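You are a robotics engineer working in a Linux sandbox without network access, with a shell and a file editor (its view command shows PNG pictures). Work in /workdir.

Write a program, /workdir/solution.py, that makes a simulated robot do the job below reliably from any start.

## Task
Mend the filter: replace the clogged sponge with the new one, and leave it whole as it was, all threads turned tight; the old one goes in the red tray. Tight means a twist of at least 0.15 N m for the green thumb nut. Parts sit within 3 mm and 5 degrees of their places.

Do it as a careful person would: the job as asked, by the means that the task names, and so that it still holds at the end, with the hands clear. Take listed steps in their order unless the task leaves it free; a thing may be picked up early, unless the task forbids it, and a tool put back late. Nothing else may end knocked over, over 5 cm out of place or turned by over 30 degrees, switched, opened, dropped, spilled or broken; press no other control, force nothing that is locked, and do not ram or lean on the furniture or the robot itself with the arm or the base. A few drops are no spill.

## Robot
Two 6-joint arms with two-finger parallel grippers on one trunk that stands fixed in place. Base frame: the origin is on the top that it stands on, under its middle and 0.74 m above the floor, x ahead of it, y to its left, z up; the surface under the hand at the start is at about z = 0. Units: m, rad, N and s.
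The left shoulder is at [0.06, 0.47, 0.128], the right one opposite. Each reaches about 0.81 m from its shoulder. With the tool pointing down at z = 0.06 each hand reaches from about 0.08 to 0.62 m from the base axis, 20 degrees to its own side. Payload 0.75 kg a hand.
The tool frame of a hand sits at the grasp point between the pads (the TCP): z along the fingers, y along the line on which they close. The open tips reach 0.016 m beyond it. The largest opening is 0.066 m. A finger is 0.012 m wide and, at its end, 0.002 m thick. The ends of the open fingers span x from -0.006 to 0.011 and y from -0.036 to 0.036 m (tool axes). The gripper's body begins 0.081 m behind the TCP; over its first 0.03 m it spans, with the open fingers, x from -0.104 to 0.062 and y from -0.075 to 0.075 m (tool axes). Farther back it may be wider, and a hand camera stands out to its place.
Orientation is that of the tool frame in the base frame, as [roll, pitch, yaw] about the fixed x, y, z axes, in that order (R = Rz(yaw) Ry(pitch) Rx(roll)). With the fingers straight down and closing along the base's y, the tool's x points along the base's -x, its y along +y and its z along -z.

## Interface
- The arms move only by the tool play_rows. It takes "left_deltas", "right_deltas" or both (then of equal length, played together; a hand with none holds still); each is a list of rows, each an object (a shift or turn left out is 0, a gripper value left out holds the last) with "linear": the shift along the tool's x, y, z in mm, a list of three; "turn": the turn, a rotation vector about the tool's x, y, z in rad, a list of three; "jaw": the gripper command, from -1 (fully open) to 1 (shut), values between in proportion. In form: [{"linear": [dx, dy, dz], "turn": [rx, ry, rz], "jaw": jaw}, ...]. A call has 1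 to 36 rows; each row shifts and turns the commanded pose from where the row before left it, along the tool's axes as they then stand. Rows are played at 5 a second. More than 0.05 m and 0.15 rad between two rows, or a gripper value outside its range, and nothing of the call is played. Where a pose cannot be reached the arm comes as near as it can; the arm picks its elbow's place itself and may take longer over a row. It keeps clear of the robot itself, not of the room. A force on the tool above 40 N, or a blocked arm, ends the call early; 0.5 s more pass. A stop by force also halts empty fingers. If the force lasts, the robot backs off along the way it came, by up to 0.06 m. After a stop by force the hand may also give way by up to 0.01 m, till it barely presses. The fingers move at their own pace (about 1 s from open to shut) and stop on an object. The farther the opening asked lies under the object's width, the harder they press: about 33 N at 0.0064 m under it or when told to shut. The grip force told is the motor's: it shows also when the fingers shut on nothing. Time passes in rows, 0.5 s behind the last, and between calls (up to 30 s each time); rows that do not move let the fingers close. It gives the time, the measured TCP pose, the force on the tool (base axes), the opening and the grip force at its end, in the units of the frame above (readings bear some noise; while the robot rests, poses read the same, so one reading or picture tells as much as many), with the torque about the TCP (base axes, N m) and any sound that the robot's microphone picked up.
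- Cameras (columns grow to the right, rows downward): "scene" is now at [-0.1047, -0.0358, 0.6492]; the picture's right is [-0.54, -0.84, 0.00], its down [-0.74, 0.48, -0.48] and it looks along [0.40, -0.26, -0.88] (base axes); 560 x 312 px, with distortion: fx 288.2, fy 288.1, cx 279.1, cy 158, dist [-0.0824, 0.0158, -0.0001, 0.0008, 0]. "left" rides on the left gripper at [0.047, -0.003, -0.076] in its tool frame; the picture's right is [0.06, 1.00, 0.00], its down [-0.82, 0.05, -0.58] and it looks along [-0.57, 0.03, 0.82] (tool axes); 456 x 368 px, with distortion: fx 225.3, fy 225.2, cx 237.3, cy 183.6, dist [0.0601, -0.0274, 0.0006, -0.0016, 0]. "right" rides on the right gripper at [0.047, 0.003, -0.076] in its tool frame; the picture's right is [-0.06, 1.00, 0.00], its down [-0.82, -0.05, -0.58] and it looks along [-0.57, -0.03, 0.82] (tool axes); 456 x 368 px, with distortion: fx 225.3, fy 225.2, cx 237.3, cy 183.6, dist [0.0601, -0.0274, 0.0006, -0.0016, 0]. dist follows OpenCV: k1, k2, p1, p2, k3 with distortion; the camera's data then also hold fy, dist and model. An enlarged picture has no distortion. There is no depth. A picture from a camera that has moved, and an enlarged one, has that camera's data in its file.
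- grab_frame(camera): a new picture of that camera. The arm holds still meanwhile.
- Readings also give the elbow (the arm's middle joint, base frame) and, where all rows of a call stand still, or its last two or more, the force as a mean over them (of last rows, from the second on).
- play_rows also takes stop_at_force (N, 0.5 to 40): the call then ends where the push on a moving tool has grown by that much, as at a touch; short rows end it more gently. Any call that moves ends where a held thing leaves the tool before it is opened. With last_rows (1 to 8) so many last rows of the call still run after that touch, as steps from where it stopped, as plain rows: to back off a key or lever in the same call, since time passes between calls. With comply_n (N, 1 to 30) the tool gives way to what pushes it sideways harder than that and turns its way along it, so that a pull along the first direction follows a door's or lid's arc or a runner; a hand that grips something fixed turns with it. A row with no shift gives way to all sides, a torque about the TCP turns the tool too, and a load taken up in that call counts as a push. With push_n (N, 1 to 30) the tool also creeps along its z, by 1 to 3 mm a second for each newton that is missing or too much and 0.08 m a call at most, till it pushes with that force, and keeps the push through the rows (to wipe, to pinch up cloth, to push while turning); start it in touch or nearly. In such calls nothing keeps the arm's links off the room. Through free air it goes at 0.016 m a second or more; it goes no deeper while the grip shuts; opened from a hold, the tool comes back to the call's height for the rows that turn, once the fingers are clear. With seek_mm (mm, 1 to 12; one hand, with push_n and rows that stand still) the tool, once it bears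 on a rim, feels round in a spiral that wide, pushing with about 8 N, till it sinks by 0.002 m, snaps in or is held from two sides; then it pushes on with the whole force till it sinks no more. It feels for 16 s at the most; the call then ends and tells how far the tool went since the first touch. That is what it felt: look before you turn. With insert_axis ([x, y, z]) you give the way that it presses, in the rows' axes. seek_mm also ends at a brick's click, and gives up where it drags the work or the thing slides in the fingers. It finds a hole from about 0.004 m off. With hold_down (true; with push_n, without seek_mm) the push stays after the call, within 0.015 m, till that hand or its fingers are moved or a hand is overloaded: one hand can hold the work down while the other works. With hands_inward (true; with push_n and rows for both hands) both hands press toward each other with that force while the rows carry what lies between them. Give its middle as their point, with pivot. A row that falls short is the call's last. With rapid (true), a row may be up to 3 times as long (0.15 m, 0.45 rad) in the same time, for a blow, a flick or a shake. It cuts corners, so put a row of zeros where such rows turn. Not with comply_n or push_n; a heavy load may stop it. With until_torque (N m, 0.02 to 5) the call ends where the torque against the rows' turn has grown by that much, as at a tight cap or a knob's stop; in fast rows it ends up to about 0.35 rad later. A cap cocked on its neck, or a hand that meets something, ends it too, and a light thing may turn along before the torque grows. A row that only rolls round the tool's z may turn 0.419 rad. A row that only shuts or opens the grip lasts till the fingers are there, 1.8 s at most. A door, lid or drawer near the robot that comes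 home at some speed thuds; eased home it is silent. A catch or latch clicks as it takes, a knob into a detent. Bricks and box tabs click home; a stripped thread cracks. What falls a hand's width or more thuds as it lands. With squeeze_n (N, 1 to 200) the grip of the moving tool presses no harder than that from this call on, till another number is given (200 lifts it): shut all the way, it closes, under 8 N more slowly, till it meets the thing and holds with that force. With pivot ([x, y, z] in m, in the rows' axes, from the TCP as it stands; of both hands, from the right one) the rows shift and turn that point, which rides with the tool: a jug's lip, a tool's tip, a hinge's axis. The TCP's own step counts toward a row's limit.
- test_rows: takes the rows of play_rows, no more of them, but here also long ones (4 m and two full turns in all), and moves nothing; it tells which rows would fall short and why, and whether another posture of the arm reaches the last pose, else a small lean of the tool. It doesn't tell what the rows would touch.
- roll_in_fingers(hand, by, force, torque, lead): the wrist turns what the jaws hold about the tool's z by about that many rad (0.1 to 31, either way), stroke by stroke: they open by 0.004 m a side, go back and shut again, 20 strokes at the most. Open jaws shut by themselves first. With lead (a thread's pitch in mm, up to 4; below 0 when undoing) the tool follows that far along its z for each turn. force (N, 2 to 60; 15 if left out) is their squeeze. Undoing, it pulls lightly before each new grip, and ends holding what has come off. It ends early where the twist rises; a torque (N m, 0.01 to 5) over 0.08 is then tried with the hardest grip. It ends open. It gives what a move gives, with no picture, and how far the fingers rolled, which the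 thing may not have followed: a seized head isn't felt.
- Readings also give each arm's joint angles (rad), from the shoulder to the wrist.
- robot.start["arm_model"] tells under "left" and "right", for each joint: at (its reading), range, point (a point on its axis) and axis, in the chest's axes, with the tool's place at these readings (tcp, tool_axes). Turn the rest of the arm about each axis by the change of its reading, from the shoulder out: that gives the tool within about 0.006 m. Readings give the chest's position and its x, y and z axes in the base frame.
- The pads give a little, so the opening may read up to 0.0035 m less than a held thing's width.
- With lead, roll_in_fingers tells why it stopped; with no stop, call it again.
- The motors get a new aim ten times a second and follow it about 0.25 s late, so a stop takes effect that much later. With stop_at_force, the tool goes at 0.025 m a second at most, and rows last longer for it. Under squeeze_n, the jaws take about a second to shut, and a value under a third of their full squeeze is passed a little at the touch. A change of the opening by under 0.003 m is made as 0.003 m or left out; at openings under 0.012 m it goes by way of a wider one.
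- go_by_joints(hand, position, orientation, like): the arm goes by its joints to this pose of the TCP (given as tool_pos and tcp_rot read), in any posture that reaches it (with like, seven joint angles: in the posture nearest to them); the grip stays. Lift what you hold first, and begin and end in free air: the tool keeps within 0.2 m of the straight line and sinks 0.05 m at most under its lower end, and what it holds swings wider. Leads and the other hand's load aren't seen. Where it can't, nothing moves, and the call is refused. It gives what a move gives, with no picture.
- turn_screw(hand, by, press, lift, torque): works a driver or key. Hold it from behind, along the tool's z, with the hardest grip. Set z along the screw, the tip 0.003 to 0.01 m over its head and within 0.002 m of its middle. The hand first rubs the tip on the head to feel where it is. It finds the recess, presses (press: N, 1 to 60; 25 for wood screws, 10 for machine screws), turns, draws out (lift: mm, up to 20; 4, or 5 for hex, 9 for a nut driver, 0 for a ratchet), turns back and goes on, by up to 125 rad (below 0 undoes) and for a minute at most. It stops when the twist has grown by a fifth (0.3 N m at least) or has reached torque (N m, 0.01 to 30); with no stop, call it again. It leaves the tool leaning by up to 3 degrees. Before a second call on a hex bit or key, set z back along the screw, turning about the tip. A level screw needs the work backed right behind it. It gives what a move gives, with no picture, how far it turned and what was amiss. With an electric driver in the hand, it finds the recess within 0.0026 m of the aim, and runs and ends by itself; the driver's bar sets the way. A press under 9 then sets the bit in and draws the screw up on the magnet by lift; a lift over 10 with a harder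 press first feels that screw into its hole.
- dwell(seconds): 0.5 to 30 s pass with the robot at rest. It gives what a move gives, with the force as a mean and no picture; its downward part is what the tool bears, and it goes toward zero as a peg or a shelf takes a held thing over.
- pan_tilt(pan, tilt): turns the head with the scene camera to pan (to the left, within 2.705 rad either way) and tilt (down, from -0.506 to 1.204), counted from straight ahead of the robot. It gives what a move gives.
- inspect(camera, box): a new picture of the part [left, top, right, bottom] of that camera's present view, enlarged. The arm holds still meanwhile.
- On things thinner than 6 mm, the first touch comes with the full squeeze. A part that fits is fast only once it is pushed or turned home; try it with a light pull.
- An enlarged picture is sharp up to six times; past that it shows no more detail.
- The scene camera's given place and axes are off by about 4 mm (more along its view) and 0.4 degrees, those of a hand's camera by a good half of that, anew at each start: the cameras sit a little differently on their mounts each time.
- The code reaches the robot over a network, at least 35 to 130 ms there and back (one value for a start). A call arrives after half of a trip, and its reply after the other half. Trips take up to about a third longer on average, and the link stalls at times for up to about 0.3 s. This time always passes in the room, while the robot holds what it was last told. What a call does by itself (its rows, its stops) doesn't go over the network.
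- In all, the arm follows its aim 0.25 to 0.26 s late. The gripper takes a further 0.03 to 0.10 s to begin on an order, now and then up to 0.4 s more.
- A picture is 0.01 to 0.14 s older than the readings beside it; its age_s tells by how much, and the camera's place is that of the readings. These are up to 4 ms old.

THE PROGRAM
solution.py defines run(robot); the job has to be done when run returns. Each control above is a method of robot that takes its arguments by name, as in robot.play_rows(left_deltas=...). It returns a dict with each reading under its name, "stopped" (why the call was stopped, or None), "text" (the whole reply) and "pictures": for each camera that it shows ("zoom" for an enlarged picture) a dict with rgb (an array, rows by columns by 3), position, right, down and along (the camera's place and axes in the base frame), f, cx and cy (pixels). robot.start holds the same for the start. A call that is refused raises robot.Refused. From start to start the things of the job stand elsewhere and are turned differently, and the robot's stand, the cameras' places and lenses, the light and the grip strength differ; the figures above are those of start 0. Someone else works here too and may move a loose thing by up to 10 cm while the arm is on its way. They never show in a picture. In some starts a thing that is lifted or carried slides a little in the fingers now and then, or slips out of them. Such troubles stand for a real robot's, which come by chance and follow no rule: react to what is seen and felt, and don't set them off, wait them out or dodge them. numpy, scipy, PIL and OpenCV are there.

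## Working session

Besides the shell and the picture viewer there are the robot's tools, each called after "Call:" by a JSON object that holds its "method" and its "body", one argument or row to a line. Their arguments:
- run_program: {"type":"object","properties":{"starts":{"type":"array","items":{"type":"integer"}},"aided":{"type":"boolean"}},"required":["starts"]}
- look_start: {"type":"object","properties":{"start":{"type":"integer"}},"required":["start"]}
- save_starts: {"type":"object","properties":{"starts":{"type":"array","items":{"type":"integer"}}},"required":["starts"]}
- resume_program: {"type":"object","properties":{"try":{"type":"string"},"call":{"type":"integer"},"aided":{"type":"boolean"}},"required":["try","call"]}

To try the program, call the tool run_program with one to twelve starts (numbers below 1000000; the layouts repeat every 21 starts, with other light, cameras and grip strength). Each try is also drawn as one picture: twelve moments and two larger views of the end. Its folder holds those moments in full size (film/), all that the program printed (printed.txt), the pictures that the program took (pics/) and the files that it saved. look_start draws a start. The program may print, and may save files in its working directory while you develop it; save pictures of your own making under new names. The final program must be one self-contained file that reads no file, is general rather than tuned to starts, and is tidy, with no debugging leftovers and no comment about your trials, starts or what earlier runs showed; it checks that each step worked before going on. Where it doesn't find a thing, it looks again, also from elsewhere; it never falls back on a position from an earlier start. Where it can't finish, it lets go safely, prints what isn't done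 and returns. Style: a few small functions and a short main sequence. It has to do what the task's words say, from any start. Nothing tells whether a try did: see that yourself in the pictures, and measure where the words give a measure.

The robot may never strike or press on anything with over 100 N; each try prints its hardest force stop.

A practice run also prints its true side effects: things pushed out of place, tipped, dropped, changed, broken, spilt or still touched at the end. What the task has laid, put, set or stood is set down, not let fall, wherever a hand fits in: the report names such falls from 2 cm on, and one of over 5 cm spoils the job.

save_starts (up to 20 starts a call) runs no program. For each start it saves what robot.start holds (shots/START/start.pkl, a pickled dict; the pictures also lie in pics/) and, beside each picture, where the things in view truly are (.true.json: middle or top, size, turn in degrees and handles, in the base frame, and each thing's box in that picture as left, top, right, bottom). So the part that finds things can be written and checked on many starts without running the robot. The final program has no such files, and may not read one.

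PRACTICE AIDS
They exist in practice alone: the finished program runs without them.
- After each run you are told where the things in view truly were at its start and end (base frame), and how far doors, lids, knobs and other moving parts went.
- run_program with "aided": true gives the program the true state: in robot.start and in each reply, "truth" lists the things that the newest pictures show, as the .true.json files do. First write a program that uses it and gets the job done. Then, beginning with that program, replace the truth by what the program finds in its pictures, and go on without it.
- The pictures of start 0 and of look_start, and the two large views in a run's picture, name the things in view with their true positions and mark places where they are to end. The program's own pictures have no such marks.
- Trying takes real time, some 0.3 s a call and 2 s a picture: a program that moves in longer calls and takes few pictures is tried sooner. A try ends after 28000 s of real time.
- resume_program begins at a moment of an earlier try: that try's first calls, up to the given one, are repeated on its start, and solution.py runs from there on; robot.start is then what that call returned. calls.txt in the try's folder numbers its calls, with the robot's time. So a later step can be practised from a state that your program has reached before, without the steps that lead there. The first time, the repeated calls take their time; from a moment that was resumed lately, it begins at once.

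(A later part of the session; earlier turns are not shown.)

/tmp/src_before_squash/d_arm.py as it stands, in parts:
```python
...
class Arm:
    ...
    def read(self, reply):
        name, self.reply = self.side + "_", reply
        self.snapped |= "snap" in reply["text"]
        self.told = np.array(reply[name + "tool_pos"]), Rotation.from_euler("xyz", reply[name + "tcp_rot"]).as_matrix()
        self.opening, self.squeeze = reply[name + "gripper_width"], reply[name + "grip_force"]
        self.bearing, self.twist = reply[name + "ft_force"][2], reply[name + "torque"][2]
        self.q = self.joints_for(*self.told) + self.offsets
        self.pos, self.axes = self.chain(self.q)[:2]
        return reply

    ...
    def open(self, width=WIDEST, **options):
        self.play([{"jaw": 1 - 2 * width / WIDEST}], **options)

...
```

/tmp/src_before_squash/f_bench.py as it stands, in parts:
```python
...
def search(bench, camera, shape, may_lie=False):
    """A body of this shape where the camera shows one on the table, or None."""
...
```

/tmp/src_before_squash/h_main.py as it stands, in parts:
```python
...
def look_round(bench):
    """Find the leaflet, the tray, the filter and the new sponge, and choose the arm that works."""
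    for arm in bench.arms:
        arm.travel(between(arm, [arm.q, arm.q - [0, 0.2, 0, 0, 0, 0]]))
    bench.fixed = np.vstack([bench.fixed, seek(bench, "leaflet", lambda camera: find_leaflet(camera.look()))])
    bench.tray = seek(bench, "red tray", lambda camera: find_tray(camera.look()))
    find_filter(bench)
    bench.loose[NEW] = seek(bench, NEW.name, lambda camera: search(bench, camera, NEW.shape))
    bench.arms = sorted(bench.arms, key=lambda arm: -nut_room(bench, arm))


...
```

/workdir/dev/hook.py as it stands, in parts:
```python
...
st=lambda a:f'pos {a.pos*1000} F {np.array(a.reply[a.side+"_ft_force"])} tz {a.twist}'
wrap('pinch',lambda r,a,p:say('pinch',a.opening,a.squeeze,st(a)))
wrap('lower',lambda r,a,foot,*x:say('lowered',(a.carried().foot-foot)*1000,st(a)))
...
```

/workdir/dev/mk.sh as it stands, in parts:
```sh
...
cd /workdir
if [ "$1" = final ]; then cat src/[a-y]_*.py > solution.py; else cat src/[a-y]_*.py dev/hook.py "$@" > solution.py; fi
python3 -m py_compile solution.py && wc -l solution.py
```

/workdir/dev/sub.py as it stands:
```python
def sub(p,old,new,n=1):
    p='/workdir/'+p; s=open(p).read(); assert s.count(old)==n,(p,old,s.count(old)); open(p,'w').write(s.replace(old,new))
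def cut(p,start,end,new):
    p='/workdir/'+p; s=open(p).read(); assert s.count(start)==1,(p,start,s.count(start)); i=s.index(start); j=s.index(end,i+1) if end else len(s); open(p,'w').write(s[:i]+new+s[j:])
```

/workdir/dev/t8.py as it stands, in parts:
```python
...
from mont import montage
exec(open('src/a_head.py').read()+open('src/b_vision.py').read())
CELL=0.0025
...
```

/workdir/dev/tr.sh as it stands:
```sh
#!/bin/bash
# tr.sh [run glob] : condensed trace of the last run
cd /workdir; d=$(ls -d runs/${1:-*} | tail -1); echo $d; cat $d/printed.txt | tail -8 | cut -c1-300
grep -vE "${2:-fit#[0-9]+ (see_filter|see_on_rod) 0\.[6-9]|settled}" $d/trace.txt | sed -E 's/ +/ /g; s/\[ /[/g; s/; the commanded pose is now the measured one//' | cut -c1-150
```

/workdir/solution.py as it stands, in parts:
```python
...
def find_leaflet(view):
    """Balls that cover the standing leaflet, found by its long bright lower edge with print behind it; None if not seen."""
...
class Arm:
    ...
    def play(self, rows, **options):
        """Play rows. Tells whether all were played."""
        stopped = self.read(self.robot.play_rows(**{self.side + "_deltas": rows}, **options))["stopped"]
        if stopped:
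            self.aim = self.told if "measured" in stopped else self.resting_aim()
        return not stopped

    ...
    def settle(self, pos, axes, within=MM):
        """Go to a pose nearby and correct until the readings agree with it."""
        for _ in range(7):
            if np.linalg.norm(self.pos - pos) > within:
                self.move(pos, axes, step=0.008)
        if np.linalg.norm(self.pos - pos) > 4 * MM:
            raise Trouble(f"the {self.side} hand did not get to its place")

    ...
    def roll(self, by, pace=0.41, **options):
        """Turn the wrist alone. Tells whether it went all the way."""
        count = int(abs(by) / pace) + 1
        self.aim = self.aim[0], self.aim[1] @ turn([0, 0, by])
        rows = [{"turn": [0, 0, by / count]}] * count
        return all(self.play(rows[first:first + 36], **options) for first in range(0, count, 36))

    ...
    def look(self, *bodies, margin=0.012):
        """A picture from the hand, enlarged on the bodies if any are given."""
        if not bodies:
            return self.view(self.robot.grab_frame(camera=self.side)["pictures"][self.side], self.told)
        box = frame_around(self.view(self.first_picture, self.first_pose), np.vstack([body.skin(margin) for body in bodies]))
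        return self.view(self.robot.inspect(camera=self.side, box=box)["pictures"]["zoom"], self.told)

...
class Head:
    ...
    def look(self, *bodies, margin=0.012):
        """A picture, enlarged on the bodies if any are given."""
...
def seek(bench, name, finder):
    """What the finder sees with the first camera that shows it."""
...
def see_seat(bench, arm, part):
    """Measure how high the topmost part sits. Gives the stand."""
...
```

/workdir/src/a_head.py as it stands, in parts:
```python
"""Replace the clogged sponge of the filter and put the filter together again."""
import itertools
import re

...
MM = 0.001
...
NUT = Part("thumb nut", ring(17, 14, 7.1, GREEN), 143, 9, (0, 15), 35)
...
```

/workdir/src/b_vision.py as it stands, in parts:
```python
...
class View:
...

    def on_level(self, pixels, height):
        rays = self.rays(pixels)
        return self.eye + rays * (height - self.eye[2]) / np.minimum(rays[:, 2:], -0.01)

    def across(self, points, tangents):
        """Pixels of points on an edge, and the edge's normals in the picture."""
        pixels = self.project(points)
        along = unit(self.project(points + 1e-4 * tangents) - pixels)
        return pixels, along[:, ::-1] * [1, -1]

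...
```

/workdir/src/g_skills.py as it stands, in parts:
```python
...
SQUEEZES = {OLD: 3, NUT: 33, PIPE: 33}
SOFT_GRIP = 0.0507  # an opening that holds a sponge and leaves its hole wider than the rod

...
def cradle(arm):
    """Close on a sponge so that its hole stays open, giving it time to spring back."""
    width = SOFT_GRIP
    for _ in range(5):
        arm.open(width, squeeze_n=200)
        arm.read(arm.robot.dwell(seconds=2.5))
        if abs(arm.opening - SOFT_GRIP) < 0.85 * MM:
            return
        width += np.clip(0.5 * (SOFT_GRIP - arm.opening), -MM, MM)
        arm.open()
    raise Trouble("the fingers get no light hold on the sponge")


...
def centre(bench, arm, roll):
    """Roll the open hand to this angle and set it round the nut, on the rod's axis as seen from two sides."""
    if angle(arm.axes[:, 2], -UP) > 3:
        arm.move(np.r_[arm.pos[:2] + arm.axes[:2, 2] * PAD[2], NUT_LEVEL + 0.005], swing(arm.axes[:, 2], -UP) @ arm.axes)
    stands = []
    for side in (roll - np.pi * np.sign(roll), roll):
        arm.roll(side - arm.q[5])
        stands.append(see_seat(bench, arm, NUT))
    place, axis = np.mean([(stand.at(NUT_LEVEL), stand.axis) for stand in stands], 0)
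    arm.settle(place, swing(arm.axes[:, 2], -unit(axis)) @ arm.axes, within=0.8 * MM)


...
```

```bash
cd /workdir; dev/tr.sh 042_start51 "fit#|settled" | awk '/STEP 10 /,/END/' | tail -62; grep -iE "nut|thread|tight|went" runs/042_start51/*.txt | grep -v trace.txt | cut -c1-300 | head; ls runs/042_start51
```

```text
 544 pinch 0.0347 33.1 pos [278.4 3.2 162.2] F [-1.6 2.2 -0.4] tz 0.01
 547 bear 10 pos [278.5 3.2 162. ] F [2.1 -5.3 10.8] tz 0.0
 548 roll 5.000 True q 2.291 pos [278.6 3.2 161. ] F [-3.4 9.1 -0.6] tz 0.05
 548 bear 0 pos [278.6 3.2 161. ] F [-3.4 9.1 -0.6] tz 0.05
 551 seat 144.1
 553 seat 145.6
 558 pinch 0.034 33.5 pos [278.5 2.3 162.3] F [0.8 -2.3 0. ] tz -0.02
 561 bear 10 pos [278.4 2.3 162.1] F [-1.6 2.3 8.3] tz -0.02
 562 >> [273. -2.8 161.6] [2.0, -3.6, 4.3] 0.0338 32.7 13 ['row 13: the torque grew by the amount asked']
 562 roll 5.000 False q 2.188 pos [279. 3. 160.1] F [2. -3.6 4.3] tz -0.22
 563 bear 0 pos [278.9 3. 160.2] F [-1.2 2.3 0.3] tz -0.06
 566 seat 143.2
 568 seat 143.2
 573 pinch 0.0345 33.2 pos [277.8 3.1 161.2] F [-2.1 4. -0.9] tz 0.02
 576 bear 10 pos [277.7 3.4 160.9] F [3.2 -7.2 11.6] tz -0.08
 577 >> [271.4 -2.7 162.5] [3.7, -6.8, 4.8] 0.0345 33.3 36 ['row 2: the torque grew by the amount asked']
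 577 roll 5.000 False q -2.680 pos [277.4 3.1 160.9] F [3.7 -6.8 4.8] tz -0.23
 582 bear 18 pos [277.6 3.3 160.5] F [0.1 -0.9 17.7] tz -0.1
 583 roll 0.015 True q -2.682 pos [277.6 3.3 160.5] F [-1.8 1.9 16.7] tz 0.1
 584 roll 0.015 True q -2.677 pos [277.6 3.2 160.4] F [1.9 -2.9 17.9] tz 0.17
 585 roll 0.015 True q -2.661 pos [277.5 3.2 160.2] F [0.5 -2.1 16.9] tz 0.16
 586 roll 0.015 True q -2.647 pos [277.5 3.2 160. ] F [0.7 -2.4 16.5] tz 0.18
 587 roll 0.015 True q -2.632 pos [277. 3.2 159.9] F [2.1 -5.3 17.1] tz 0.18
 588 roll 0.015 True q -2.614 pos [277. 3.2 159.6] F [2.7 -9.5 20.1] tz 0.16
 589 roll 0.015 True q -2.604 pos [277. 3.2 159.6] F [2.5 -9.1 21.9] tz 0.27
 590 roll 0.015 True q -2.601 pos [277. 3.2 159.6] F [1.3 -5.8 20.1] tz 0.43
 591 roll 0.015 True q -2.592 pos [277. 3.2 159.5] F [0. -5.2 18.9] tz 0.53
 592 roll -0.020 True q -2.581 pos [276.9 3.3 159.5] F [-1.5 0.5 16. ] tz 0.09
 594 bear 0 pos [277.1 3.5 159.7] F [-5.8 9. 0.6] tz 0.07
 598 seat 143.3
 600 ==== STEP 11 outlet pipe rod
 600 take outlet pipe t=963/1388
 606 pinch 0.0205 33.3 pos [366.7 108.7 18.4] F [1.3 -0.2 0. ] tz 0.0
 606 lift left outlet pipe t=977/1396
 608 load [0.5 0.2 19.3] [0.2 0.5] 0.0205 33.4
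 608 slip_on left [277.4 4.9 161. ] 5.24 t=980/1399
 610 load [1.4 0.4 19.1] [-0. 0.4] 0.0205 32.7
 617 load [0.9 0.3 19. ] [0.1 0.1] 0.0205 33.1
 626 lowered [0.4 -0.6 -0.9] pos [278.5 4.8 180.4] F [5.8 -12.8 3.8] tz 0.0
 627 pull left -6.2 pos [278.2 5. 180.4] F [5.1 -11.8 6.9] tz -0.02
 628 pull left -3.1 pos [278.1 5.1 180.2] F [1.7 -3.9 2.8] tz 0.02
 629 pull left -7.2 pos [277.9 5.4 180.4] F [3.6 -5.8 10.9] tz 0.06
 629 bear 10 pos [277.9 5.4 180.4] F [3.6 -5.8 10.9] tz 0.06
 630 pull left -4.1 pos [277.7 6.2 180.8] F [-1.1 0.6 4.4] tz 0.0
 631 pull left -8.0 pos [277.9 5.1 180.2] F [-2.6 3.2 8.8] tz 0.05
 632 pull left -6.2 pos [277.9 5.1 180. ] F [-2.8 4.4 14.9] tz 0.0
 632 bear 15 pos [277.9 5.1 180. ] F [-2.8 4.4 14.9] tz 0.0
 633 >> [272.3 -0.9 180.4] [3.7, -9.2, 25.9] 0.0205 32.7 1 ['heard: snap']
 633 pull left -5.1 pos [278.3 4.9 178.8] F [3.7 -9.2 25.9] tz 0.05
 634 pull left 5.9 pos [278.3 5. 178.8] F [-3.3 5.6 12.9] tz 0.04
 635 pull left -7.1 pos [278.2 5. 178.5] F [4. -10.3 28.1] tz 0.12
 636 pull left 8.1 pos [278.2 5. 178.3] F [0.1 -2. 15.2] tz 0.03
 637 pull left -4.8 pos [278.2 5. 178.3] F [2.9 -8.9 24.7] tz 0.06
 638 pull left 4.7 pos [278.2 5. 178.3] F [-4.7 8.4 12.2] tz 0.02
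 639 pull left -7.8 pos [278.1 4.9 178.4] F [1.5 -5. 25.8] tz -0.05
 640 pull left 5.8 pos [278.1 5. 178.2] F [1.2 -4.9 21.4] tz 0.03
 640 bear 20 pos [278.1 5. 178.2] F [1.2 -4.9 21.4] tz 0.03
 641 pull left 12.0 pos [278.2 5. 178.3] F [-2.5 1.2 6.4] tz 0.08
 641 bear 6 pos [278.2 5. 178.3] F [-2.5 1.2 6.4] tz 0.08
 644 seat 160.6
 646 leave t=1025/1464
 650 END t=1035/1469
calls.txt
film
film.png
log.pkl
pics
printed.txt
solution.py
state14.pkl
state264.pkl
state281.pkl
state297.pkl
state313.pkl
state337.pkl
state369.pkl
state393.pkl
state415.pkl
state442.pkl
state600.pkl
state78.pkl
times.txt
trace.txt
```

```bash
cd /workdir; python3 - <<'E'
import glob,re
rows=[]
for run in '031 032 033 034 035 037 038 039 040 042'.split():
  for d in sorted(glob.glob(f'runs/{run}_start*')):
    for c in open(d+'/trace.txt').read().split('==== STEP ')[1:]:
      if not c.startswith('6 '): continue
      for s in c.split('take new sponge')[1:]:
        m=re.search(r'pinch (\S+) (\S+)',s)
        if not m: continue
        t=re.search(r'TROUBLE (\w+)',s); lo=re.search(r'lowered (\[.*?\]).* F (\[.*?\])',s); seat=re.search(r'seat (\d\S+)',s)
        rows.append((float(m[1])*1000,float(m[2]),d[5:].replace('_start','_'),t[1] if t else '', lo[2].split()[-1].strip(']') if lo else '',seat[1] if seat else ''))
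for r in sorted(rows): print('%.1f'%r[0],*r[1:],end=' | ')
E
```

```text
Traceback (most recent call last):
  File "<stdin>", line 5, in <module>
FileNotFoundError: [Errno 2] No such file or directory: 'runs/033_start2/trace.txt'
```

```bash
cd /workdir; cat > dev/t27.py <<'E'
import glob,re,os,sys
rows=[]
for run in sys.argv[1:]:
  for d in sorted(glob.glob(f'runs/{run}_start*')):
    if not os.path.exists(d+'/trace.txt'): continue
    for c in open(d+'/trace.txt').read().split('==== STEP ')[1:]:
      if not c.startswith('6 '): continue
      for s in c.split('take new sponge')[1:]:
        m=re.search(r'pinch (\S+) (\S+)',s)
        if not m: continue
        t=re.search(r'TROUBLE (\w+)',s); lo=re.search(r'lowered (\[.*?\]).* F \[(.*?)\]',s); seat=re.search(r'seat (\d\S+)',s)
        rows.append((float(m[1])*1000,float(m[2]),d[5:].replace('_start','_'),t[1] if t else '', lo[2].split()[-1] if lo else '',seat[1] if seat else ''))
for r in sorted(rows): print('%.1f'%r[0],*r[1:])
E
python3 dev/t27.py 031 034 035 037 039 040 042
```

```text
49.9 0.6 040_36  2.9 44.7
49.9 1.0 042_48  3.6 43.3
49.9 1.2 040_40  4.1 44.5
49.9 1.5 042_54  5.1 44.6
50.0 0.5 031_6  3. 44.6
50.0 0.8 031_14  5.1 44.0
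50.0 0.8 040_21  2.4 44.3
50.0 1.0 042_42  3.9 44.3
50.0 1.1 031_9  7.4 44.3
50.1 1.1 031_2 lift 2.4 
50.1 1.2 042_51  3.9 44.4
50.2 0.9 034_18 slip_on 4.1 
50.3 0.3 034_17  4.1 45.0
50.4 0.7 040_26  4.9 44.1
50.4 0.9 034_13  4.4 43.6
50.4 0.9 042_50  4.3 43.9
50.4 1.0 042_55  5.1 44.5
50.4 1.1 034_16  5.4 45.6
50.5 0.5 031_5  2. 44.1
50.5 1.2 039_3 lift  
50.6 1.0 031_8  4.7 43.9
50.7 0.7 040_32  4.7 45.3
50.7 0.8 040_24  3.4 43.4
50.7 0.9 031_1  6.1 44.4
50.7 1.1 034_12  4.4 46.0
50.8 0.3 040_28  5.9 44.3
50.8 0.4 031_14  3.9 
50.8 0.5 034_18  3.6 44.8
50.8 0.6 039_0  5.1 44.3
50.8 0.8 042_56  5.6 44.3
50.8 0.9 039_3  4.3 43.7
50.8 1.0 039_0 lift  
50.8 1.3 034_18 lower 3.4 
50.8 1.3 042_46  4.3 44.0
50.8 1.6 042_56  3.1 
50.8 1.7 042_43  3. 43.8
50.9 0.3 031_4  2.6 44.6
50.9 0.6 034_19  8.6 44.3
50.9 1.4 034_15  4.7 44.2
51.0 0.9 040_20  5. 46.0
51.0 1.0 040_21 see_seat 2.9 
51.1 0.9 031_2 lower 1.8 
51.2 0.1 040_21 lift 2.5 
51.3 0.4 034_4  4.5 44.0
51.3 0.6 031_2  3.3 43.9
51.4 1.5 042_43 lift 2.5 
51.5 0.5 042_44  3. 44.1
```

```bash
cd /workdir; python3 - <<'E'
exec(open('/workdir/dev/sub.py').read())
p='src/g_skills.py'
sub(p,'SOFT_GRIP = 0.0507','SOFT_GRIP = 0.0505')
sub(p,'''    for _ in range(5):
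        arm.open(width, squeeze_n=200)''','''    for _ in range(7):
        arm.open(width, squeeze_n=200)''')
sub(p,'< 0.85 * MM','< 0.65 * MM')
sub(p,'''    stands = []
    for side in (roll - np.pi * np.sign(roll), roll):
        arm.roll(side - arm.q[5])
        stands.append(see_seat(bench, arm, NUT))
''','''    stands, heights = [], []
    for side in (roll - np.pi * np.sign(roll), roll):
        arm.roll(side - arm.q[5])
        stands.append(see_seat(bench, arm, NUT))
        heights.append(bench.stacked[NUT])
    bench.stacked[NUT] = min(heights)
''')
sub('src/h_main.py','''    bench.fixed = np.vstack([bench.fixed, seek(bench, "leaflet", lambda camera: find_leaflet(camera.look()))])
''','''    with contextlib.suppress(Trouble):
        bench.fixed = np.vstack([bench.fixed, seek(bench, "leaflet", lambda camera: find_leaflet(camera.look()))])
''')
sub('src/a_head.py','import itertools\n','import contextlib\nimport itertools\n')
E
dev/mk.sh final; python3 -m pyflakes solution.py 2>&1 | head; python3 - <<'E'
import ast,re,collections
s=open('/workdir/solution.py').read(); t=ast.parse(s)
names=[]
for n in ast.walk(t):
    if isinstance(n,(ast.FunctionDef,ast.ClassDef)): names.append(n.name)
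for n in t.body:
    if isinstance(n,ast.Assign): names+= [x.id for x in ast.walk(n) if isinstance(x,ast.Name) and isinstance(x.ctx,ast.Store)]
print('once only:',[n for n in set(names) if len(re.findall(r'\b'+n+r'\b',s))<2])
attrs=collections.Counter((n.attr,type(n.ctx).__name__) for n in ast.walk(t) if isinstance(n,ast.Attribute))
print('stored never read:',[a for (a,c) in attrs if c=='Store' and (a,'Load') not in attrs])
print('longest line',max(map(len,s.split('\n'))),'longest fn',sorted(((n.end_lineno-n.lineno+1,n.name) for n in ast.walk(t) if isinstance(n,ast.FunctionDef)),reverse=True)[:5])
print(re.findall(r'.*(?:open\(["\']|truth|pickle|print\().*',s))
E
```

```text
1476 solution.py
python3.13: No module named pyflakes
once only: ['on_level']
stored never read: ['squeeze']
longest line 156 longest fn [(27, 'fit'), (23, 'slip_on'), (22, 'survey'), (22, 'outline'), (22, 'follow')]
['            print(f"Mishap: {trouble}.")', '            print(f"The {arm.side} hand could not be cleared: {trouble}.")', '        print(f"Stopped: {trouble}. Not done: " + ", ".join(WORDS[goal].format(part.name) for part, goal in steps) + ".")']
```

```bash
cd /workdir; python3 - <<'E'
exec(open('/workdir/dev/sub.py').read())
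cut('src/b_vision.py','    def on_level(self','    def across(self','')
sub('src/d_arm.py','''        self.opening, self.squeeze = reply[name + "gripper_width"], reply[name + "grip_force"]
        self.bearing, self.twist = reply[name + "ft_force"][2], reply[name + "torque"][2]
''','''        self.opening, self.bearing, self.twist = reply[name + "gripper_width"], reply[name + "ft_force"][2], reply[name + "torque"][2]
''')
sub('dev/hook.py','a.squeeze','a.reply[a.side+"_grip_force"]',2)
E
dev/mk.sh final; md5sum solution.py
```

```text
1471 solution.py
15b8785455d18f4b48826af5624b7b40  solution.py
```

Call:
{"method": "run_program", "body": {
  "starts": [57,58,59,60,61,62,63,64,65,66,67,68],
  "aided": false
}}

```text
start 57: the program ran to its end; ended at 1090 s after 685 calls; force stops 0; side effects: none; picture: runs/043_start57/film.png
truly, at the start (base frame, m): filter stand middle [0.119, 0.091, 0.086], turned -92.0 degrees; green gravel basket middle [0.119, 0.091, 0.033], turned -92.0 degrees; new sponge middle [0.175, -0.221, 0.018], turned -84.0 degrees; white ring basket middle [0.119, 0.091, 0.094], turned -92.0 degrees; orange carbon basket middle [0.119, 0.091, 0.12], turned -92.0 degrees; filter cover middle [0.119, 0.091, 0.138], turned -92.0 degrees; green thumb nut middle [0.119, 0.091, 0.15], turned -92.0 degrees; outlet pipe middle [0.119, 0.091, 0.186], turned -92.0 degrees; clogged sponge middle [0.119, 0.091, 0.063], turned -92.0 degrees; tower scrap top [0.11, 0.289, 0.004], turned -86.0 degrees; leaflet middle [0.44, -0.303, 0.133], turned -86.0 degrees; red tray middle [0.11, 0.289, 0.015], turned -86.0 degrees
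truly, at the end (base frame, m): filter stand middle [0.114, 0.101, 0.086], turned -101.0 degrees; green gravel basket middle [0.115, 0.101, 0.033], turned -100.0 degrees; new sponge middle [0.114, 0.101, 0.063], turned 170.0 degrees; white ring basket middle [0.114, 0.102, 0.094], turned -111.0 degrees; orange carbon basket middle [0.115, 0.102, 0.12], turned -101.0 degrees; filter cover middle [0.115, 0.101, 0.138], turned -101.0 degrees; green thumb nut middle [0.114, 0.101, 0.15], turned 127.0 degrees; outlet pipe middle [0.114, 0.101, 0.186], turned -95.0 degrees; clogged sponge middle [0.11, 0.286, 0.022], turned -96.0 degrees; tower scrap top [0.11, 0.289, 0.004], turned -86.0 degrees; leaflet middle [0.44, -0.303, 0.133], turned -86.0 degrees; red tray middle [0.11, 0.289, 0.015], turned -86.0 degrees
Mishap: the white basket is not seen where it was.

start 58: the program ran to its end; ended at 973 s after 617 calls; force stops 0; side effects: none; picture: runs/043_start58/film.png
truly, at the start (base frame, m): filter stand middle [0.131, -0.184, 0.086], turned -156.0 degrees; green gravel basket middle [0.131, -0.184, 0.033], turned -156.0 degrees; new sponge middle [0.013, -0.157, 0.018], turned -115.0 degrees; white ring basket middle [0.131, -0.184, 0.094], turned -156.0 degrees; orange carbon basket middle [0.131, -0.184, 0.12], turned -156.0 degrees; filter cover middle [0.131, -0.184, 0.138], turned -156.0 degrees; green thumb nut middle [0.131, -0.184, 0.15], turned -156.0 degrees; outlet pipe middle [0.131, -0.184, 0.186], turned -156.0 degrees; clogged sponge middle [0.131, -0.184, 0.063], turned -156.0 degrees; tower scrap top [0.238, 0.223, 0.004], turned -97.0 degrees; leaflet middle [0.438, -0.381, 0.133], turned -92.0 degrees; red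 tray middle [0.238, 0.223, 0.015], turned -97.0 degrees
truly, at the end (base frame, m): filter stand middle [0.129, -0.197, 0.086], turned -174.0 degrees; green gravel basket middle [0.129, -0.197, 0.033], turned -175.0 degrees; new sponge middle [0.129, -0.196, 0.063], turned 87.0 degrees; white ring basket middle [0.128, -0.197, 0.094], turned -167.0 degrees; orange carbon basket middle [0.128, -0.196, 0.12], turned -174.0 degrees; filter cover middle [0.129, -0.197, 0.138], turned -172.0 degrees; green thumb nut middle [0.129, -0.197, 0.15], turned 63.0 degrees; outlet pipe middle [0.129, -0.197, 0.186], turned -145.0 degrees; clogged sponge middle [0.235, 0.231, 0.022], turned 94.0 degrees; tower scrap top [0.238, 0.223, 0.004], turned -97.0 degrees; leaflet middle [0.438, -0.381, 0.133], turned -92.0 degrees; red tray middle [0.238, 0.223, 0.015], turned -97.0 degrees
Mishap: the fingers get no light hold on the sponge.

start 59: the program ran to its end; ended at 1148 s after 750 calls; force stops 0; side effects: none; picture: runs/043_start59/film.png
truly, at the start (base frame, m): filter stand middle [0.223, -0.07, 0.086], turned -134.0 degrees; green gravel basket middle [0.223, -0.07, 0.033], turned -134.0 degrees; new sponge middle [0.199, -0.252, 0.018], turned -90.0 degrees; white ring basket middle [0.223, -0.07, 0.094], turned -134.0 degrees; orange carbon basket middle [0.223, -0.07, 0.12], turned -134.0 degrees; filter cover middle [0.223, -0.07, 0.138], turned -134.0 degrees; green thumb nut middle [0.223, -0.07, 0.15], turned -134.0 degrees; outlet pipe middle [0.223, -0.07, 0.186], turned -134.0 degrees; clogged sponge middle [0.223, -0.07, 0.063], turned -134.0 degrees; tower scrap top [0.143, 0.235, 0.004], turned -94.0 degrees; leaflet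 middle [0.442, -0.356, 0.133], turned -83.0 degrees; red tray middle [0.143, 0.235, 0.015], turned -94.0 degrees
truly, at the end (base frame, m): filter stand middle [0.212, -0.078, 0.086], turned -148.0 degrees; green gravel basket middle [0.212, -0.078, 0.033], turned -147.0 degrees; new sponge middle [0.213, -0.078, 0.063], turned 95.0 degrees; white ring basket middle [0.213, -0.078, 0.094], turned -142.0 degrees; orange carbon basket middle [0.211, -0.078, 0.12], turned 12.0 degrees; filter cover middle [0.211, -0.078, 0.138], turned 41.0 degrees; green thumb nut middle [0.212, -0.078, 0.15], turned 102.0 degrees; outlet pipe middle [0.212, -0.078, 0.186], turned -104.0 degrees; clogged sponge middle [0.144, 0.235, 0.022], turned 52.0 degrees; tower scrap top [0.143, 0.235, 0.004], turned -94.0 degrees; leaflet middle [0.442, -0.356, 0.133], turned -83.0 degrees

start 60: the program ran to its end; ended at 976 s after 626 calls; force stops 0; side effects: none; picture: runs/043_start60/film.png
truly, at the start (base frame, m): filter stand middle [0.191, -0.17, 0.086], turned -97.0 degrees; green gravel basket middle [0.191, -0.17, 0.033], turned -97.0 degrees; new sponge middle [0.14, -0.328, 0.018], turned -71.0 degrees; white ring basket middle [0.191, -0.17, 0.094], turned -97.0 degrees; orange carbon basket middle [0.191, -0.17, 0.12], turned -97.0 degrees; filter cover middle [0.191, -0.17, 0.138], turned -97.0 degrees; green thumb nut middle [0.191, -0.17, 0.15], turned -97.0 degrees; outlet pipe middle [0.191, -0.17, 0.186], turned -97.0 degrees; clogged sponge middle [0.191, -0.17, 0.063], turned -97.0 degrees; tower scrap top [0.194, 0.1, 0.004], turned -117.0 degrees; leaflet middle [0.444, -0.419, 0.133], turned -105.0 degrees
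truly, at the end (base frame, m): filter stand middle [0.195, -0.173, 0.086], turned -89.0 degrees; green gravel basket middle [0.195, -0.173, 0.033], turned -89.0 degrees; new sponge middle [0.195, -0.173, 0.063], turned -74.0 degrees; white ring basket middle [0.195, -0.173, 0.094], turned -90.0 degrees; orange carbon basket middle [0.196, -0.173, 0.12], turned -92.0 degrees; filter cover middle [0.196, -0.173, 0.138], turned -79.0 degrees; green thumb nut middle [0.195, -0.173, 0.15], turned -159.0 degrees; outlet pipe middle [0.195, -0.173, 0.186], turned -117.0 degrees; clogged sponge middle [0.198, 0.104, 0.022], turned -132.0 degrees; tower scrap top [0.194, 0.1, 0.004], turned -117.0 degrees; leaflet middle [0.444, -0.419, 0.133], turned -105.0 degrees

start 61: the program ran to its end; ended at 1015 s after 626 calls; force stops 0; side effects: none; picture: runs/043_start61/film.png
truly, at the start (base frame, m): filter stand middle [0.133, -0.083, 0.086], turned -83.0 degrees; green gravel basket middle [0.133, -0.083, 0.033], turned -83.0 degrees; new sponge middle [0.134, -0.329, 0.018], turned -73.0 degrees; white ring basket middle [0.133, -0.083, 0.094], turned -83.0 degrees; orange carbon basket middle [0.133, -0.083, 0.12], turned -83.0 degrees; filter cover middle [0.133, -0.083, 0.138], turned -83.0 degrees; green thumb nut middle [0.133, -0.083, 0.15], turned -83.0 degrees; outlet pipe middle [0.133, -0.083, 0.186], turned -83.0 degrees; clogged sponge middle [0.133, -0.083, 0.063], turned -83.0 degrees; tower scrap top [0.041, 0.182, 0.004], turned -121.0 degrees; leaflet middle [0.41, -0.421, 0.133], turned -89.0 degrees
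truly, at the end (base frame, m): filter stand middle [0.134, -0.084, 0.086], turned -83.0 degrees; green gravel basket middle [0.134, -0.084, 0.033], turned -83.0 degrees; new sponge middle [0.134, -0.084, 0.063], turned -176.0 degrees; white ring basket middle [0.133, -0.085, 0.094], turned -80.0 degrees; orange carbon basket middle [0.134, -0.084, 0.12], turned 68.0 degrees; filter cover middle [0.133, -0.084, 0.138], turned 65.0 degrees; green thumb nut middle [0.134, -0.084, 0.15], turned 170.0 degrees; outlet pipe middle [0.134, -0.084, 0.186], turned -54.0 degrees; clogged sponge middle [0.044, 0.182, 0.022], turned -155.0 degrees; tower scrap top [0.041, 0.182, 0.004], turned -121.0 degrees; leaflet middle [0.41, -0.421, 0.133], turned -89.0 degrees
Mishap: the right arm was stopped in row 12 (right hand): the held thing left the tool; the commanded pose is now the measured one.

start 62: the program ran to its end; ended at 1165 s after 731 calls; force stops 0; side effects: none; picture: runs/043_start62/film.png
truly, at the start (base frame, m): filter stand middle [0.171, 0.017, 0.086], turned -121.0 degrees; green gravel basket middle [0.171, 0.017, 0.033], turned -121.0 degrees; new sponge middle [0.16, -0.272, 0.018], turned -73.0 degrees; white ring basket middle [0.171, 0.017, 0.094], turned -121.0 degrees; orange carbon basket middle [0.171, 0.017, 0.12], turned -121.0 degrees; filter cover middle [0.171, 0.017, 0.138], turned -121.0 degrees; green thumb nut middle [0.171, 0.017, 0.15], turned -121.0 degrees; outlet pipe middle [0.171, 0.017, 0.186], turned -121.0 degrees; clogged sponge middle [0.171, 0.017, 0.063], turned -121.0 degrees; tower scrap top [0.03, 0.234, 0.004], turned -83.0 degrees; leaflet middle [0.396, -0.307, 0.133], turned -89.0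 degrees; red tray middle [0.03, 0.234, 0.015], turned -83.0 degrees
truly, at the end (base frame, m): filter stand middle [0.169, 0.031, 0.086], turned -142.0 degrees; green gravel basket middle [0.169, 0.031, 0.033], turned -142.0 degrees; new sponge middle [0.169, 0.031, 0.063], turned 159.0 degrees; white ring basket middle [0.169, 0.031, 0.094], turned -138.0 degrees; orange carbon basket middle [0.169, 0.03, 0.12], turned -140.0 degrees; filter cover middle [0.169, 0.031, 0.138], turned -109.0 degrees; green thumb nut middle [0.169, 0.031, 0.15], turned 94.0 degrees; outlet pipe middle [0.169, 0.031, 0.186], turned -92.0 degrees; clogged sponge middle [0.029, 0.226, 0.022], turned -140.0 degrees; tower scrap top [0.03, 0.234, 0.004], turned -83.0 degrees; leaflet middle [0.396, -0.307, 0.133], turned -89.0 degrees
Mishap: the filter is not seen where it stood.

start 63: the program ran to its end; ended at 960 s after 640 calls; force stops 0; side effects: none; picture: runs/043_start63/film.png
truly, at the start (base frame, m): filter stand middle [0.117, -0.283, 0.086], turned -38.0 degrees; green gravel basket middle [0.117, -0.283, 0.033], turned -38.0 degrees; new sponge middle [0.217, -0.265, 0.018], turned -81.0 degrees; white ring basket middle [0.117, -0.283, 0.094], turned -38.0 degrees; orange carbon basket middle [0.117, -0.283, 0.12], turned -38.0 degrees; filter cover middle [0.117, -0.283, 0.138], turned -38.0 degrees; green thumb nut middle [0.117, -0.283, 0.15], turned -38.0 degrees; outlet pipe middle [0.117, -0.283, 0.186], turned -38.0 degrees; clogged sponge middle [0.117, -0.283, 0.063], turned -38.0 degrees; tower scrap top [0.202, 0.089, 0.004], turned -117.0 degrees; leaflet middle [0.413, -0.356, 0.133], turned -99.0 degrees
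truly, at the end (base frame, m): filter stand middle [0.113, -0.295, 0.086], turned -50.0 degrees; green gravel basket middle [0.113, -0.296, 0.033], turned -50.0 degrees; new sponge middle [0.113, -0.295, 0.063], turned -88.0 degrees; white ring basket middle [0.113, -0.295, 0.094], turned -39.0 degrees; orange carbon basket middle [0.113, -0.295, 0.12], turned -49.0 degrees; filter cover middle [0.114, -0.295, 0.138], turned -50.0 degrees; green thumb nut middle [0.113, -0.295, 0.15], turned -153.0 degrees; outlet pipe middle [0.113, -0.295, 0.186], turned -64.0 degrees; clogged sponge middle [0.195, 0.093, 0.022], turned -104.0 degrees; tower scrap top [0.202, 0.089, 0.004], turned -117.0 degrees; leaflet middle [0.413, -0.356, 0.133], turned -99.0 degrees
Mishap: the left hand did not get to its place.

start 64: the program ran to its end; ended at 990 s after 608 calls; force stops 0; side effects: none; picture: runs/043_start64/film.png
truly, at the start (base frame, m): filter stand middle [0.251, -0.09, 0.086], turned -162.0 degrees; green gravel basket middle [0.251, -0.09, 0.033], turned -162.0 degrees; new sponge middle [0.116, -0.13, 0.018], turned -115.0 degrees; white ring basket middle [0.251, -0.09, 0.094], turned -162.0 degrees; orange carbon basket middle [0.251, -0.09, 0.12], turned -162.0 degrees; filter cover middle [0.251, -0.09, 0.138], turned -162.0 degrees; green thumb nut middle [0.251, -0.09, 0.15], turned -162.0 degrees; outlet pipe middle [0.251, -0.09, 0.186], turned -162.0 degrees; clogged sponge middle [0.251, -0.09, 0.063], turned -162.0 degrees; tower scrap top [0.137, 0.149, 0.004], turned -110.0 degrees; red tray middle [0.137, 0.149, 0.015], turned -110.0 degrees; leaflet middle [0.422, -0.455, 0.133], turned -101.0 degrees
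truly, at the end (base frame, m): filter stand middle [0.246, -0.108, 0.086], turned -160.0 degrees; green gravel basket middle [0.247, -0.108, 0.033], turned -160.0 degrees; new sponge middle [0.246, -0.108, 0.063], turned 32.0 degrees; white ring basket middle [0.246, -0.108, 0.094], turned -170.0 degrees; orange carbon basket middle [0.246, -0.108, 0.12], turned -170.0 degrees; filter cover middle [0.246, -0.107, 0.138], turned -157.0 degrees; green thumb nut middle [0.246, -0.108, 0.15], turned -171.0 degrees; outlet pipe middle [0.246, -0.108, 0.186], turned -170.0 degrees; clogged sponge middle [0.141, 0.155, 0.022], turned 174.0 degrees; tower scrap top [0.137, 0.149, 0.004], turned -110.0 degrees; leaflet middle [0.422, -0.455, 0.133], turned -101.0 degrees

start 65: the program ran to its end; ended at 1006 s after 626 calls; force stops 0; side effects: none; picture: runs/043_start65/film.png
truly, at the start (base frame, m): filter stand middle [0.166, -0.034, 0.086], turned -129.0 degrees; green gravel basket middle [0.166, -0.034, 0.033], turned -129.0 degrees; new sponge middle [0.009, -0.261, 0.018], turned -104.0 degrees; white ring basket middle [0.166, -0.034, 0.094], turned -129.0 degrees; orange carbon basket middle [0.166, -0.034, 0.12], turned -129.0 degrees; filter cover middle [0.166, -0.034, 0.138], turned -129.0 degrees; green thumb nut middle [0.166, -0.034, 0.15], turned -129.0 degrees; outlet pipe middle [0.166, -0.034, 0.186], turned -129.0 degrees; clogged sponge middle [0.166, -0.034, 0.063], turned -129.0 degrees; tower scrap top [0.062, 0.264, 0.004], turned -95.0 degrees; leaflet middle [0.384, -0.415, 0.133], turned -71.0 degrees; red tray middle [0.062, 0.264, 0.015], turned -95.0 degrees
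truly, at the end (base frame, m): filter stand middle [0.166, -0.038, 0.086], turned -118.0 degrees; green gravel basket middle [0.166, -0.038, 0.033], turned -118.0 degrees; new sponge middle [0.166, -0.038, 0.063], turned 2.0 degrees; white ring basket middle [0.166, -0.038, 0.094], turned 151.0 degrees; orange carbon basket middle [0.166, -0.038, 0.12], turned -35.0 degrees; filter cover middle [0.166, -0.038, 0.138], turned -9.0 degrees; green thumb nut middle [0.166, -0.038, 0.15], turned 120.0 degrees; outlet pipe middle [0.166, -0.038, 0.186], turned -98.0 degrees; clogged sponge middle [0.066, 0.269, 0.022], turned -147.0 degrees; tower scrap top [0.062, 0.264, 0.004], turned -95.0 degrees; leaflet middle [0.384, -0.415, 0.133], turned -71.0 degrees

start 66: the program ran to its end; ended at 1043 s after 617 calls; force stops 0; side effects: none; picture: runs/043_start66/film.png
truly, at the start (base frame, m): filter stand middle [0.205, 0.025, 0.086], turned -84.0 degrees; green gravel basket middle [0.205, 0.025, 0.033], turned -84.0 degrees; new sponge middle [0.13, -0.238, 0.018], turned -82.0 degrees; white ring basket middle [0.205, 0.025, 0.094], turned -84.0 degrees; orange carbon basket middle [0.205, 0.025, 0.12], turned -84.0 degrees; filter cover middle [0.205, 0.025, 0.138], turned -84.0 degrees; green thumb nut middle [0.205, 0.025, 0.15], turned -84.0 degrees; outlet pipe middle [0.205, 0.025, 0.186], turned -84.0 degrees; clogged sponge middle [0.205, 0.025, 0.063], turned -84.0 degrees; tower scrap top [0.186, 0.25, 0.004], turned -106.0 degrees; red tray middle [0.186, 0.25, 0.015], turned -106.0 degrees; leaflet middle [0.395, -0.314, 0.133], turned -89.0 degrees
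truly, at the end (base frame, m): filter stand middle [0.197, 0.031, 0.086], turned -92.0 degrees; green gravel basket middle [0.197, 0.031, 0.033], turned -92.0 degrees; new sponge middle [0.198, 0.032, 0.063], turned 18.0 degrees; white ring basket middle [0.197, 0.031, 0.094], turned -94.0 degrees; orange carbon basket middle [0.197, 0.031, 0.12], turned 19.0 degrees; filter cover middle [0.197, 0.031, 0.138], turned 25.0 degrees; green thumb nut middle [0.197, 0.031, 0.15], turned 159.0 degrees; outlet pipe middle [0.197, 0.031, 0.186], turned -54.0 degrees; clogged sponge middle [0.176, 0.251, 0.022], turned 66.0 degrees; tower scrap top [0.186, 0.25, 0.004], turned -106.0 degrees; leaflet middle [0.395, -0.314, 0.133], turned -89.0 degrees; red tray middle [0.186, 0.25, 0.015], turned -106.0 degrees

start 67: the program ran to its end; ended at 1106 s after 697 calls; force stops 0; side effects: none; picture: runs/043_start67/film.png
truly, at the start (base frame, m): filter stand middle [0.131, -0.053, 0.086], turned -6.0 degrees; green gravel basket middle [0.131, -0.053, 0.033], turned -6.0 degrees; new sponge middle [0.187, -0.129, 0.018], turned -57.0 degrees; white ring basket middle [0.131, -0.053, 0.094], turned -6.0 degrees; orange carbon basket middle [0.131, -0.053, 0.12], turned -6.0 degrees; filter cover middle [0.131, -0.053, 0.138], turned -6.0 degrees; green thumb nut middle [0.131, -0.053, 0.15], turned -6.0 degrees; outlet pipe middle [0.131, -0.053, 0.186], turned -6.0 degrees; clogged sponge middle [0.131, -0.053, 0.063], turned -6.0 degrees; tower scrap top [0.198, 0.238, 0.004], turned -107.0 degrees; leaflet middle [0.45, -0.353, 0.133], turned -88.0 degrees; red tray middle [0.198, 0.238, 0.015], turned -107.0 degrees
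truly, at the end (base frame, m): filter stand middle [0.121, -0.061, 0.086], turned -9.0 degrees; green gravel basket middle [0.121, -0.061, 0.033], turned -9.0 degrees; new sponge middle [0.121, -0.061, 0.063], turned -46.0 degrees; white ring basket middle [0.121, -0.062, 0.094], turned 9.0 degrees; orange carbon basket middle [0.121, -0.06, 0.12], turned -10.0 degrees; filter cover middle [0.121, -0.06, 0.138], turned -10.0 degrees; green thumb nut middle [0.121, -0.061, 0.15], turned -118.0 degrees; outlet pipe middle [0.121, -0.061, 0.186], turned 25.0 degrees; clogged sponge middle [0.204, 0.238, 0.022], turned 140.0 degrees; tower scrap top [0.194, 0.239, 0.004], turned -107.0 degrees; leaflet middle [0.45, -0.353, 0.133], turned -88.0 degrees; red tray middle [0.194, 0.239, 0.015], turned -107.0 degrees

start 68: the program ran to its end; ended at 974 s after 602 calls; force stops 0; side effects: none; picture: runs/043_start68/film.png
truly, at the start (base frame, m): filter stand middle [0.133, -0.005, 0.086], turned -73.0 degrees; green gravel basket middle [0.133, -0.005, 0.033], turned -73.0 degrees; new sponge middle [0.04, -0.18, 0.018], turned -112.0 degrees; white ring basket middle [0.133, -0.005, 0.094], turned -73.0 degrees; orange carbon basket middle [0.133, -0.005, 0.12], turned -73.0 degrees; filter cover middle [0.133, -0.005, 0.138], turned -73.0 degrees; green thumb nut middle [0.133, -0.005, 0.15], turned -73.0 degrees; outlet pipe middle [0.133, -0.005, 0.186], turned -73.0 degrees; clogged sponge middle [0.133, -0.005, 0.063], turned -73.0 degrees; tower scrap top [0.07, 0.197, 0.004], turned -60.0 degrees; leaflet middle [0.396, -0.32, 0.133], turned -75.0 degrees; red tray middle [0.07, 0.197, 0.015], turned -60.0 degrees
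truly, at the end (base frame, m): filter stand middle [0.119, -0.016, 0.086], turned -119.0 degrees; green gravel basket middle [0.119, -0.016, 0.033], turned -119.0 degrees; new sponge middle [0.119, -0.016, 0.063], turned -8.0 degrees; white ring basket middle [0.119, -0.017, 0.094], turned -119.0 degrees; orange carbon basket middle [0.118, -0.016, 0.12], turned -108.0 degrees; filter cover middle [0.118, -0.016, 0.138], turned -116.0 degrees; green thumb nut middle [0.119, -0.016, 0.15], turned 114.0 degrees; outlet pipe middle [0.119, -0.016, 0.186], turned -39.0 degrees; clogged sponge middle [0.065, 0.196, 0.022], turned 141.0 degrees; tower scrap top [0.07, 0.197, 0.004], turned -60.0 degrees; leaflet middle [0.396, -0.32, 0.133], turned -75.0 degrees
```

```bash
cd /workdir; cat > dev/t28.py <<'E'
import glob,re,os,sys
for run in sys.argv[1:]:
  for d in sorted(glob.glob(f'runs/{run}_start*')):
    if not os.path.exists(d+'/trace.txt'): continue
    for c in open(d+'/trace.txt').read().split('==== STEP ')[1:]:
      if not c.startswith('10 '): continue
      c=c.split('screw_down')[-1]
      rel=[(int(m[3])-int(m[1])+180)%360-180 for m in re.findall(r'TRUTH filsta\[([^]]*)\]y(-?\d+)t\d+ (\w+)\[[^]]*\]y(-?\d+)',c)]
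      rel=[r for k,r in enumerate(rel) if k==0 or r!=rel[k-1]]
      tw=[(float(a),float(b)) for a,b in re.findall(r'roll 0\.015 \w+ q (\S+) .* tz (\S+)',c)]
      print(d[5:].replace('_start','_'),rel[-4:],'q span %.2f'%(tw[-1][0]-tw[0][0]) if tw else '',' '.join('%d'%(b*100) for a,b in tw[-20:]))
E
python3 dev/t28.py 031 034 035 039 040 042
```

```text
031_1 [-72, 2, 77, -104] q span 0.20 15 18 23 21 21 26 20 25 26 23 27 30 28 28 34 31
031_14 [-13, 59, -118, -121] q span -2.68 24 30 21 21 19 24 24 21 21 27 23 23 13 9 18 18 23 28 31 34
031_2 [-90, -13, 60, -127] q span 0.35 17 18 18 19 20 21 22 23 26 22 28 26 28 28 28 25 27 31 30 34
031_5 [-84, -9, 70, -119] q span 0.20 10 16 19 22 19 16 20 17 21 27 25 25 28 25 32 33
031_6 [2, 77, 150, -19] q span 0.28 14 17 15 19 17 15 17 21 18 20 24 22 21 26 25 27 28 28 31 34
031_8 [-81, -8, 66, -114] q span 0.19 12 24 21 24 25 24 28 28 27 30 31 30 28 34 37
031_9 [-115, -40, 37, -134] q span 0.26 9 18 14 14 18 20 17 20 21 22 25 27 26 27 30 28 28 34 34
034_12 [-79, -4, 75, -109] q span 0.20 13 18 21 20 24 24 24 25 26 32 30 28 32 28 34
034_13 [-96, -22, 54, -120] q span 0.20 9 18 18 23 19 21 24 24 23 27 31 28 30 31 35
034_15 [-85, -10, 63, -101] q span 0.27 9 19 15 17 18 21 19 20 21 25 20 26 23 28 28 27 27 28 31 33
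034_16 [-87, -14, 61, -103] q span 0.31 19 19 19 19 20 24 18 21 22 24 22 20 24 26 26 23 28 32 28 34
034_17 [-67, 12, 92, -120] q span 0.04 -3 22 28 35 38
034_18 [-92, -15, 61, -132] q span 0.33 17 16 20 16 18 21 23 21 21 13 18 21 25 27 24 26 25 30 34 31
034_19 [-77, -4, 71, -112] q span 0.18 4 16 20 21 18 25 22 28 25 26 27 31 26 31
034_4 [168, -119, -45, 139] q span 0.17 1 15 18 21 22 24 26 28 25 26 28 28 33 34
039_0 [42, -131, 55, -83]  
039_3 [-114, -39, 36, -148] q span 0.22 13 16 19 16 21 20 22 19 20 24 22 26 28 28 31 30 32
040_20 [] q span 0.10 24 23 25 26 28 26 30 31 33
040_21 [] q span -3.06 21 20 26 25 26 26 28 27 30 31 28 22 18 10 19 26 27 32 36 37
040_24 [] q span 0.30 15 16 15 17 20 20 18 20 20 21 21 22 20 24 27 28 27 26 32 31
040_26 [] q span 0.23 9 17 20 16 21 19 22 22 23 24 28 24 28 28 30 28 33 31
040_28 [] q span 0.19 10 15 13 16 21 18 22 24 25 23 25 24 28 32 31
040_32 [] q span 0.04 2 21 26 31 33
040_36 [] q span 0.26 -3 22 16 15 20 22 23 18 21 24 21 20 21 24 23 28 27 28 34 31
040_40 [] q span 0.22 11 16 14 18 16 22 22 22 20 25 25 26 24 28 32 32
042_42 [] q span 0.21 0 20 20 17 21 23 25 23 25 23 30 28 23 30 32 32
042_43 [] q span 0.16 13 20 18 19 20 23 24 24 27 23 26 34 32
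042_44 [] q span 0.15 15 16 19 22 23 21 27 25 26 28 32 31
042_46 [] q span 0.26 14 11 15 18 18 20 18 17 21 21 25 24 22 26 30 24 28 31 33
042_48 [] q span 0.14 11 20 24 22 22 23 27 26 28 31 31
042_50 [] q span 0.18 4 18 22 20 20 21 24 24 25 24 30 30 35 32
042_51 [] q span 0.09 10 17 16 18 18 16 27 43 53
042_54 [] q span 0.17 9 19 21 21 18 23 22 25 28 28 30 30 31 31
042_55 [] q span 0.22 10 16 11 18 22 18 21 23 28 25 26 25 26 27 30 34 34
042_56 [] q span 0.17 13 20 15 19 22 22 25 28 28 24 27 33 32
```

```bash
cd /workdir; cp solution.py dev/final_043.py; head -3 runs/043_start64/calls.txt | cut -c1-200; for r in 043_start64 043_start60 043_start58 042_start51; do echo $r; tail -75 runs/$r/calls.txt | head -45 | cut -c1-110 | tr '\n' '|' | sed 's/play_rows/p/g; s/  */ /g' | cut -c1-1500; echo; done
```

```text
1 1.8 s play_rows
2 3.8 s play_rows
3 7.5 s play_rows
043_start64
534 894.8 s inspect|535 897.4 s p|536 897.6 s inspect|537 899.2 s p|538 900.2 s p|539 901.0 s p|540 901.9 s p|541 910.8 s p|542 911.7 s p|543 912.5 s p|544 913.4 s p|545 914.2 s p|546 915.0 s p|547 915.9 s p|548 916.7 s p|549 917.5 s p|550 918.4 s p|551 919.2 s p|552 920.0 s p|553 920.9 s p|554 921.7 s p|555 922.5 s p|556 923.4 s p|557 924.2 s p|558 925.0 s p|559 925.9 s p|560 926.7 s p|561 927.5 s p|562 928.4 s p|563 929.2 s p|564 930.0 s p|565 931.1 s p|566 932.1 s p|567 933.7 s p|568 933.9 s inspect|569 935.0 s p|570 936.5 s p|571 940.5 s p|572 940.6 s inspect|573 941.9 s p|574 942.0 s inspect|575 944.8 s p|576 946.2 s p|577 949.3 s p|578 949.5 s inspect|

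043_start60
552 886.6 s p|553 886.7 s inspect|554 889.5 s p|555 889.6 s inspect|556 891.4 s p|557 892.6 s p|558 893.8 s p|559 895.3 s p|560 896.1 s p|561 896.9 s p|562 904.0 s p|563 904.8 s p|564 905.6 s p|565 906.4 s p|566 907.2 s p|567 908.0 s p|568 908.8 s p|569 909.6 s p|570 910.4 s p|571 911.2 s p|572 912.0 s p|573 912.8 s p|574 913.6 s p|575 914.4 s p|576 915.2 s p|577 916.0 s p|578 916.8 s p|579 917.6 s p|580 918.4 s p|581 919.2 s p|582 920.0 s p|583 921.0 s p|584 922.2 s p|585 923.8 s p|586 923.9 s inspect|587 925.1 s p|588 926.5 s p|589 929.8 s p|590 929.9 s inspect|591 931.3 s p|592 931.4 s inspect|593 934.1 s p|594 935.5 s p|595 938.5 s p|596 938.6 s inspect|

043_start58
543 884.4 s p|544 885.2 s p|545 886.0 s p|546 886.7 s p|547 887.5 s p|548 899.0 s p|549 899.8 s p|550 900.6 s p|551 901.3 s p|552 902.1 s p|553 903.0 s p|554 903.8 s p|555 904.6 s p|556 905.3 s p|557 906.2 s p|558 907.0 s p|559 907.8 s p|560 908.5 s p|561 909.3 s p|562 910.1 s p|563 910.9 s p|564 911.7 s p|565 912.5 s p|566 913.2 s p|567 914.0 s p|568 914.8 s p|569 915.5 s p|570 916.3 s p|571 917.1 s p|572 917.9 s p|573 918.7 s p|574 919.5 s p|575 920.2 s p|576 921.2 s p|577 922.2 s p|578 923.8 s p|579 923.9 s inspect|580 925.0 s p|581 926.4 s p|582 929.5 s p|583 929.5 s inspect|584 930.8 s p|585 930.9 s inspect|586 933.7 s p|587 934.9 s p|

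042_start51
576 941.7 s p|577 942.7 s p|578 943.5 s p|579 944.4 s p|580 945.2 s p|581 946.0 s p|582 946.9 s p|583 947.7 s p|584 948.5 s p|585 949.4 s p|586 950.2 s p|587 951.0 s p|588 951.9 s p|589 952.7 s p|590 953.5 s p|591 954.4 s p|592 955.2 s p|593 956.0 s p|594 956.9 s p|595 957.9 s p|596 958.9 s p|597 960.5 s p|598 960.7 s inspect|599 961.8 s p|600 963.3 s p|601 971.3 s p|602 971.4 s inspect|603 972.7 s p|604 972.8 s inspect|605 975.5 s p|606 976.9 s p|607 980.0 s p|608 980.1 s inspect|609 984.2 s p|610 984.4 s inspect|611 986.0 s p|612 987.2 s p|613 988.6 s p|614 989.8 s p|615 991.0 s p|616 992.3 s p|617 992.4 s inspect|618 994.1 s p|619 995.3 s p|620 996.5 s p|
```

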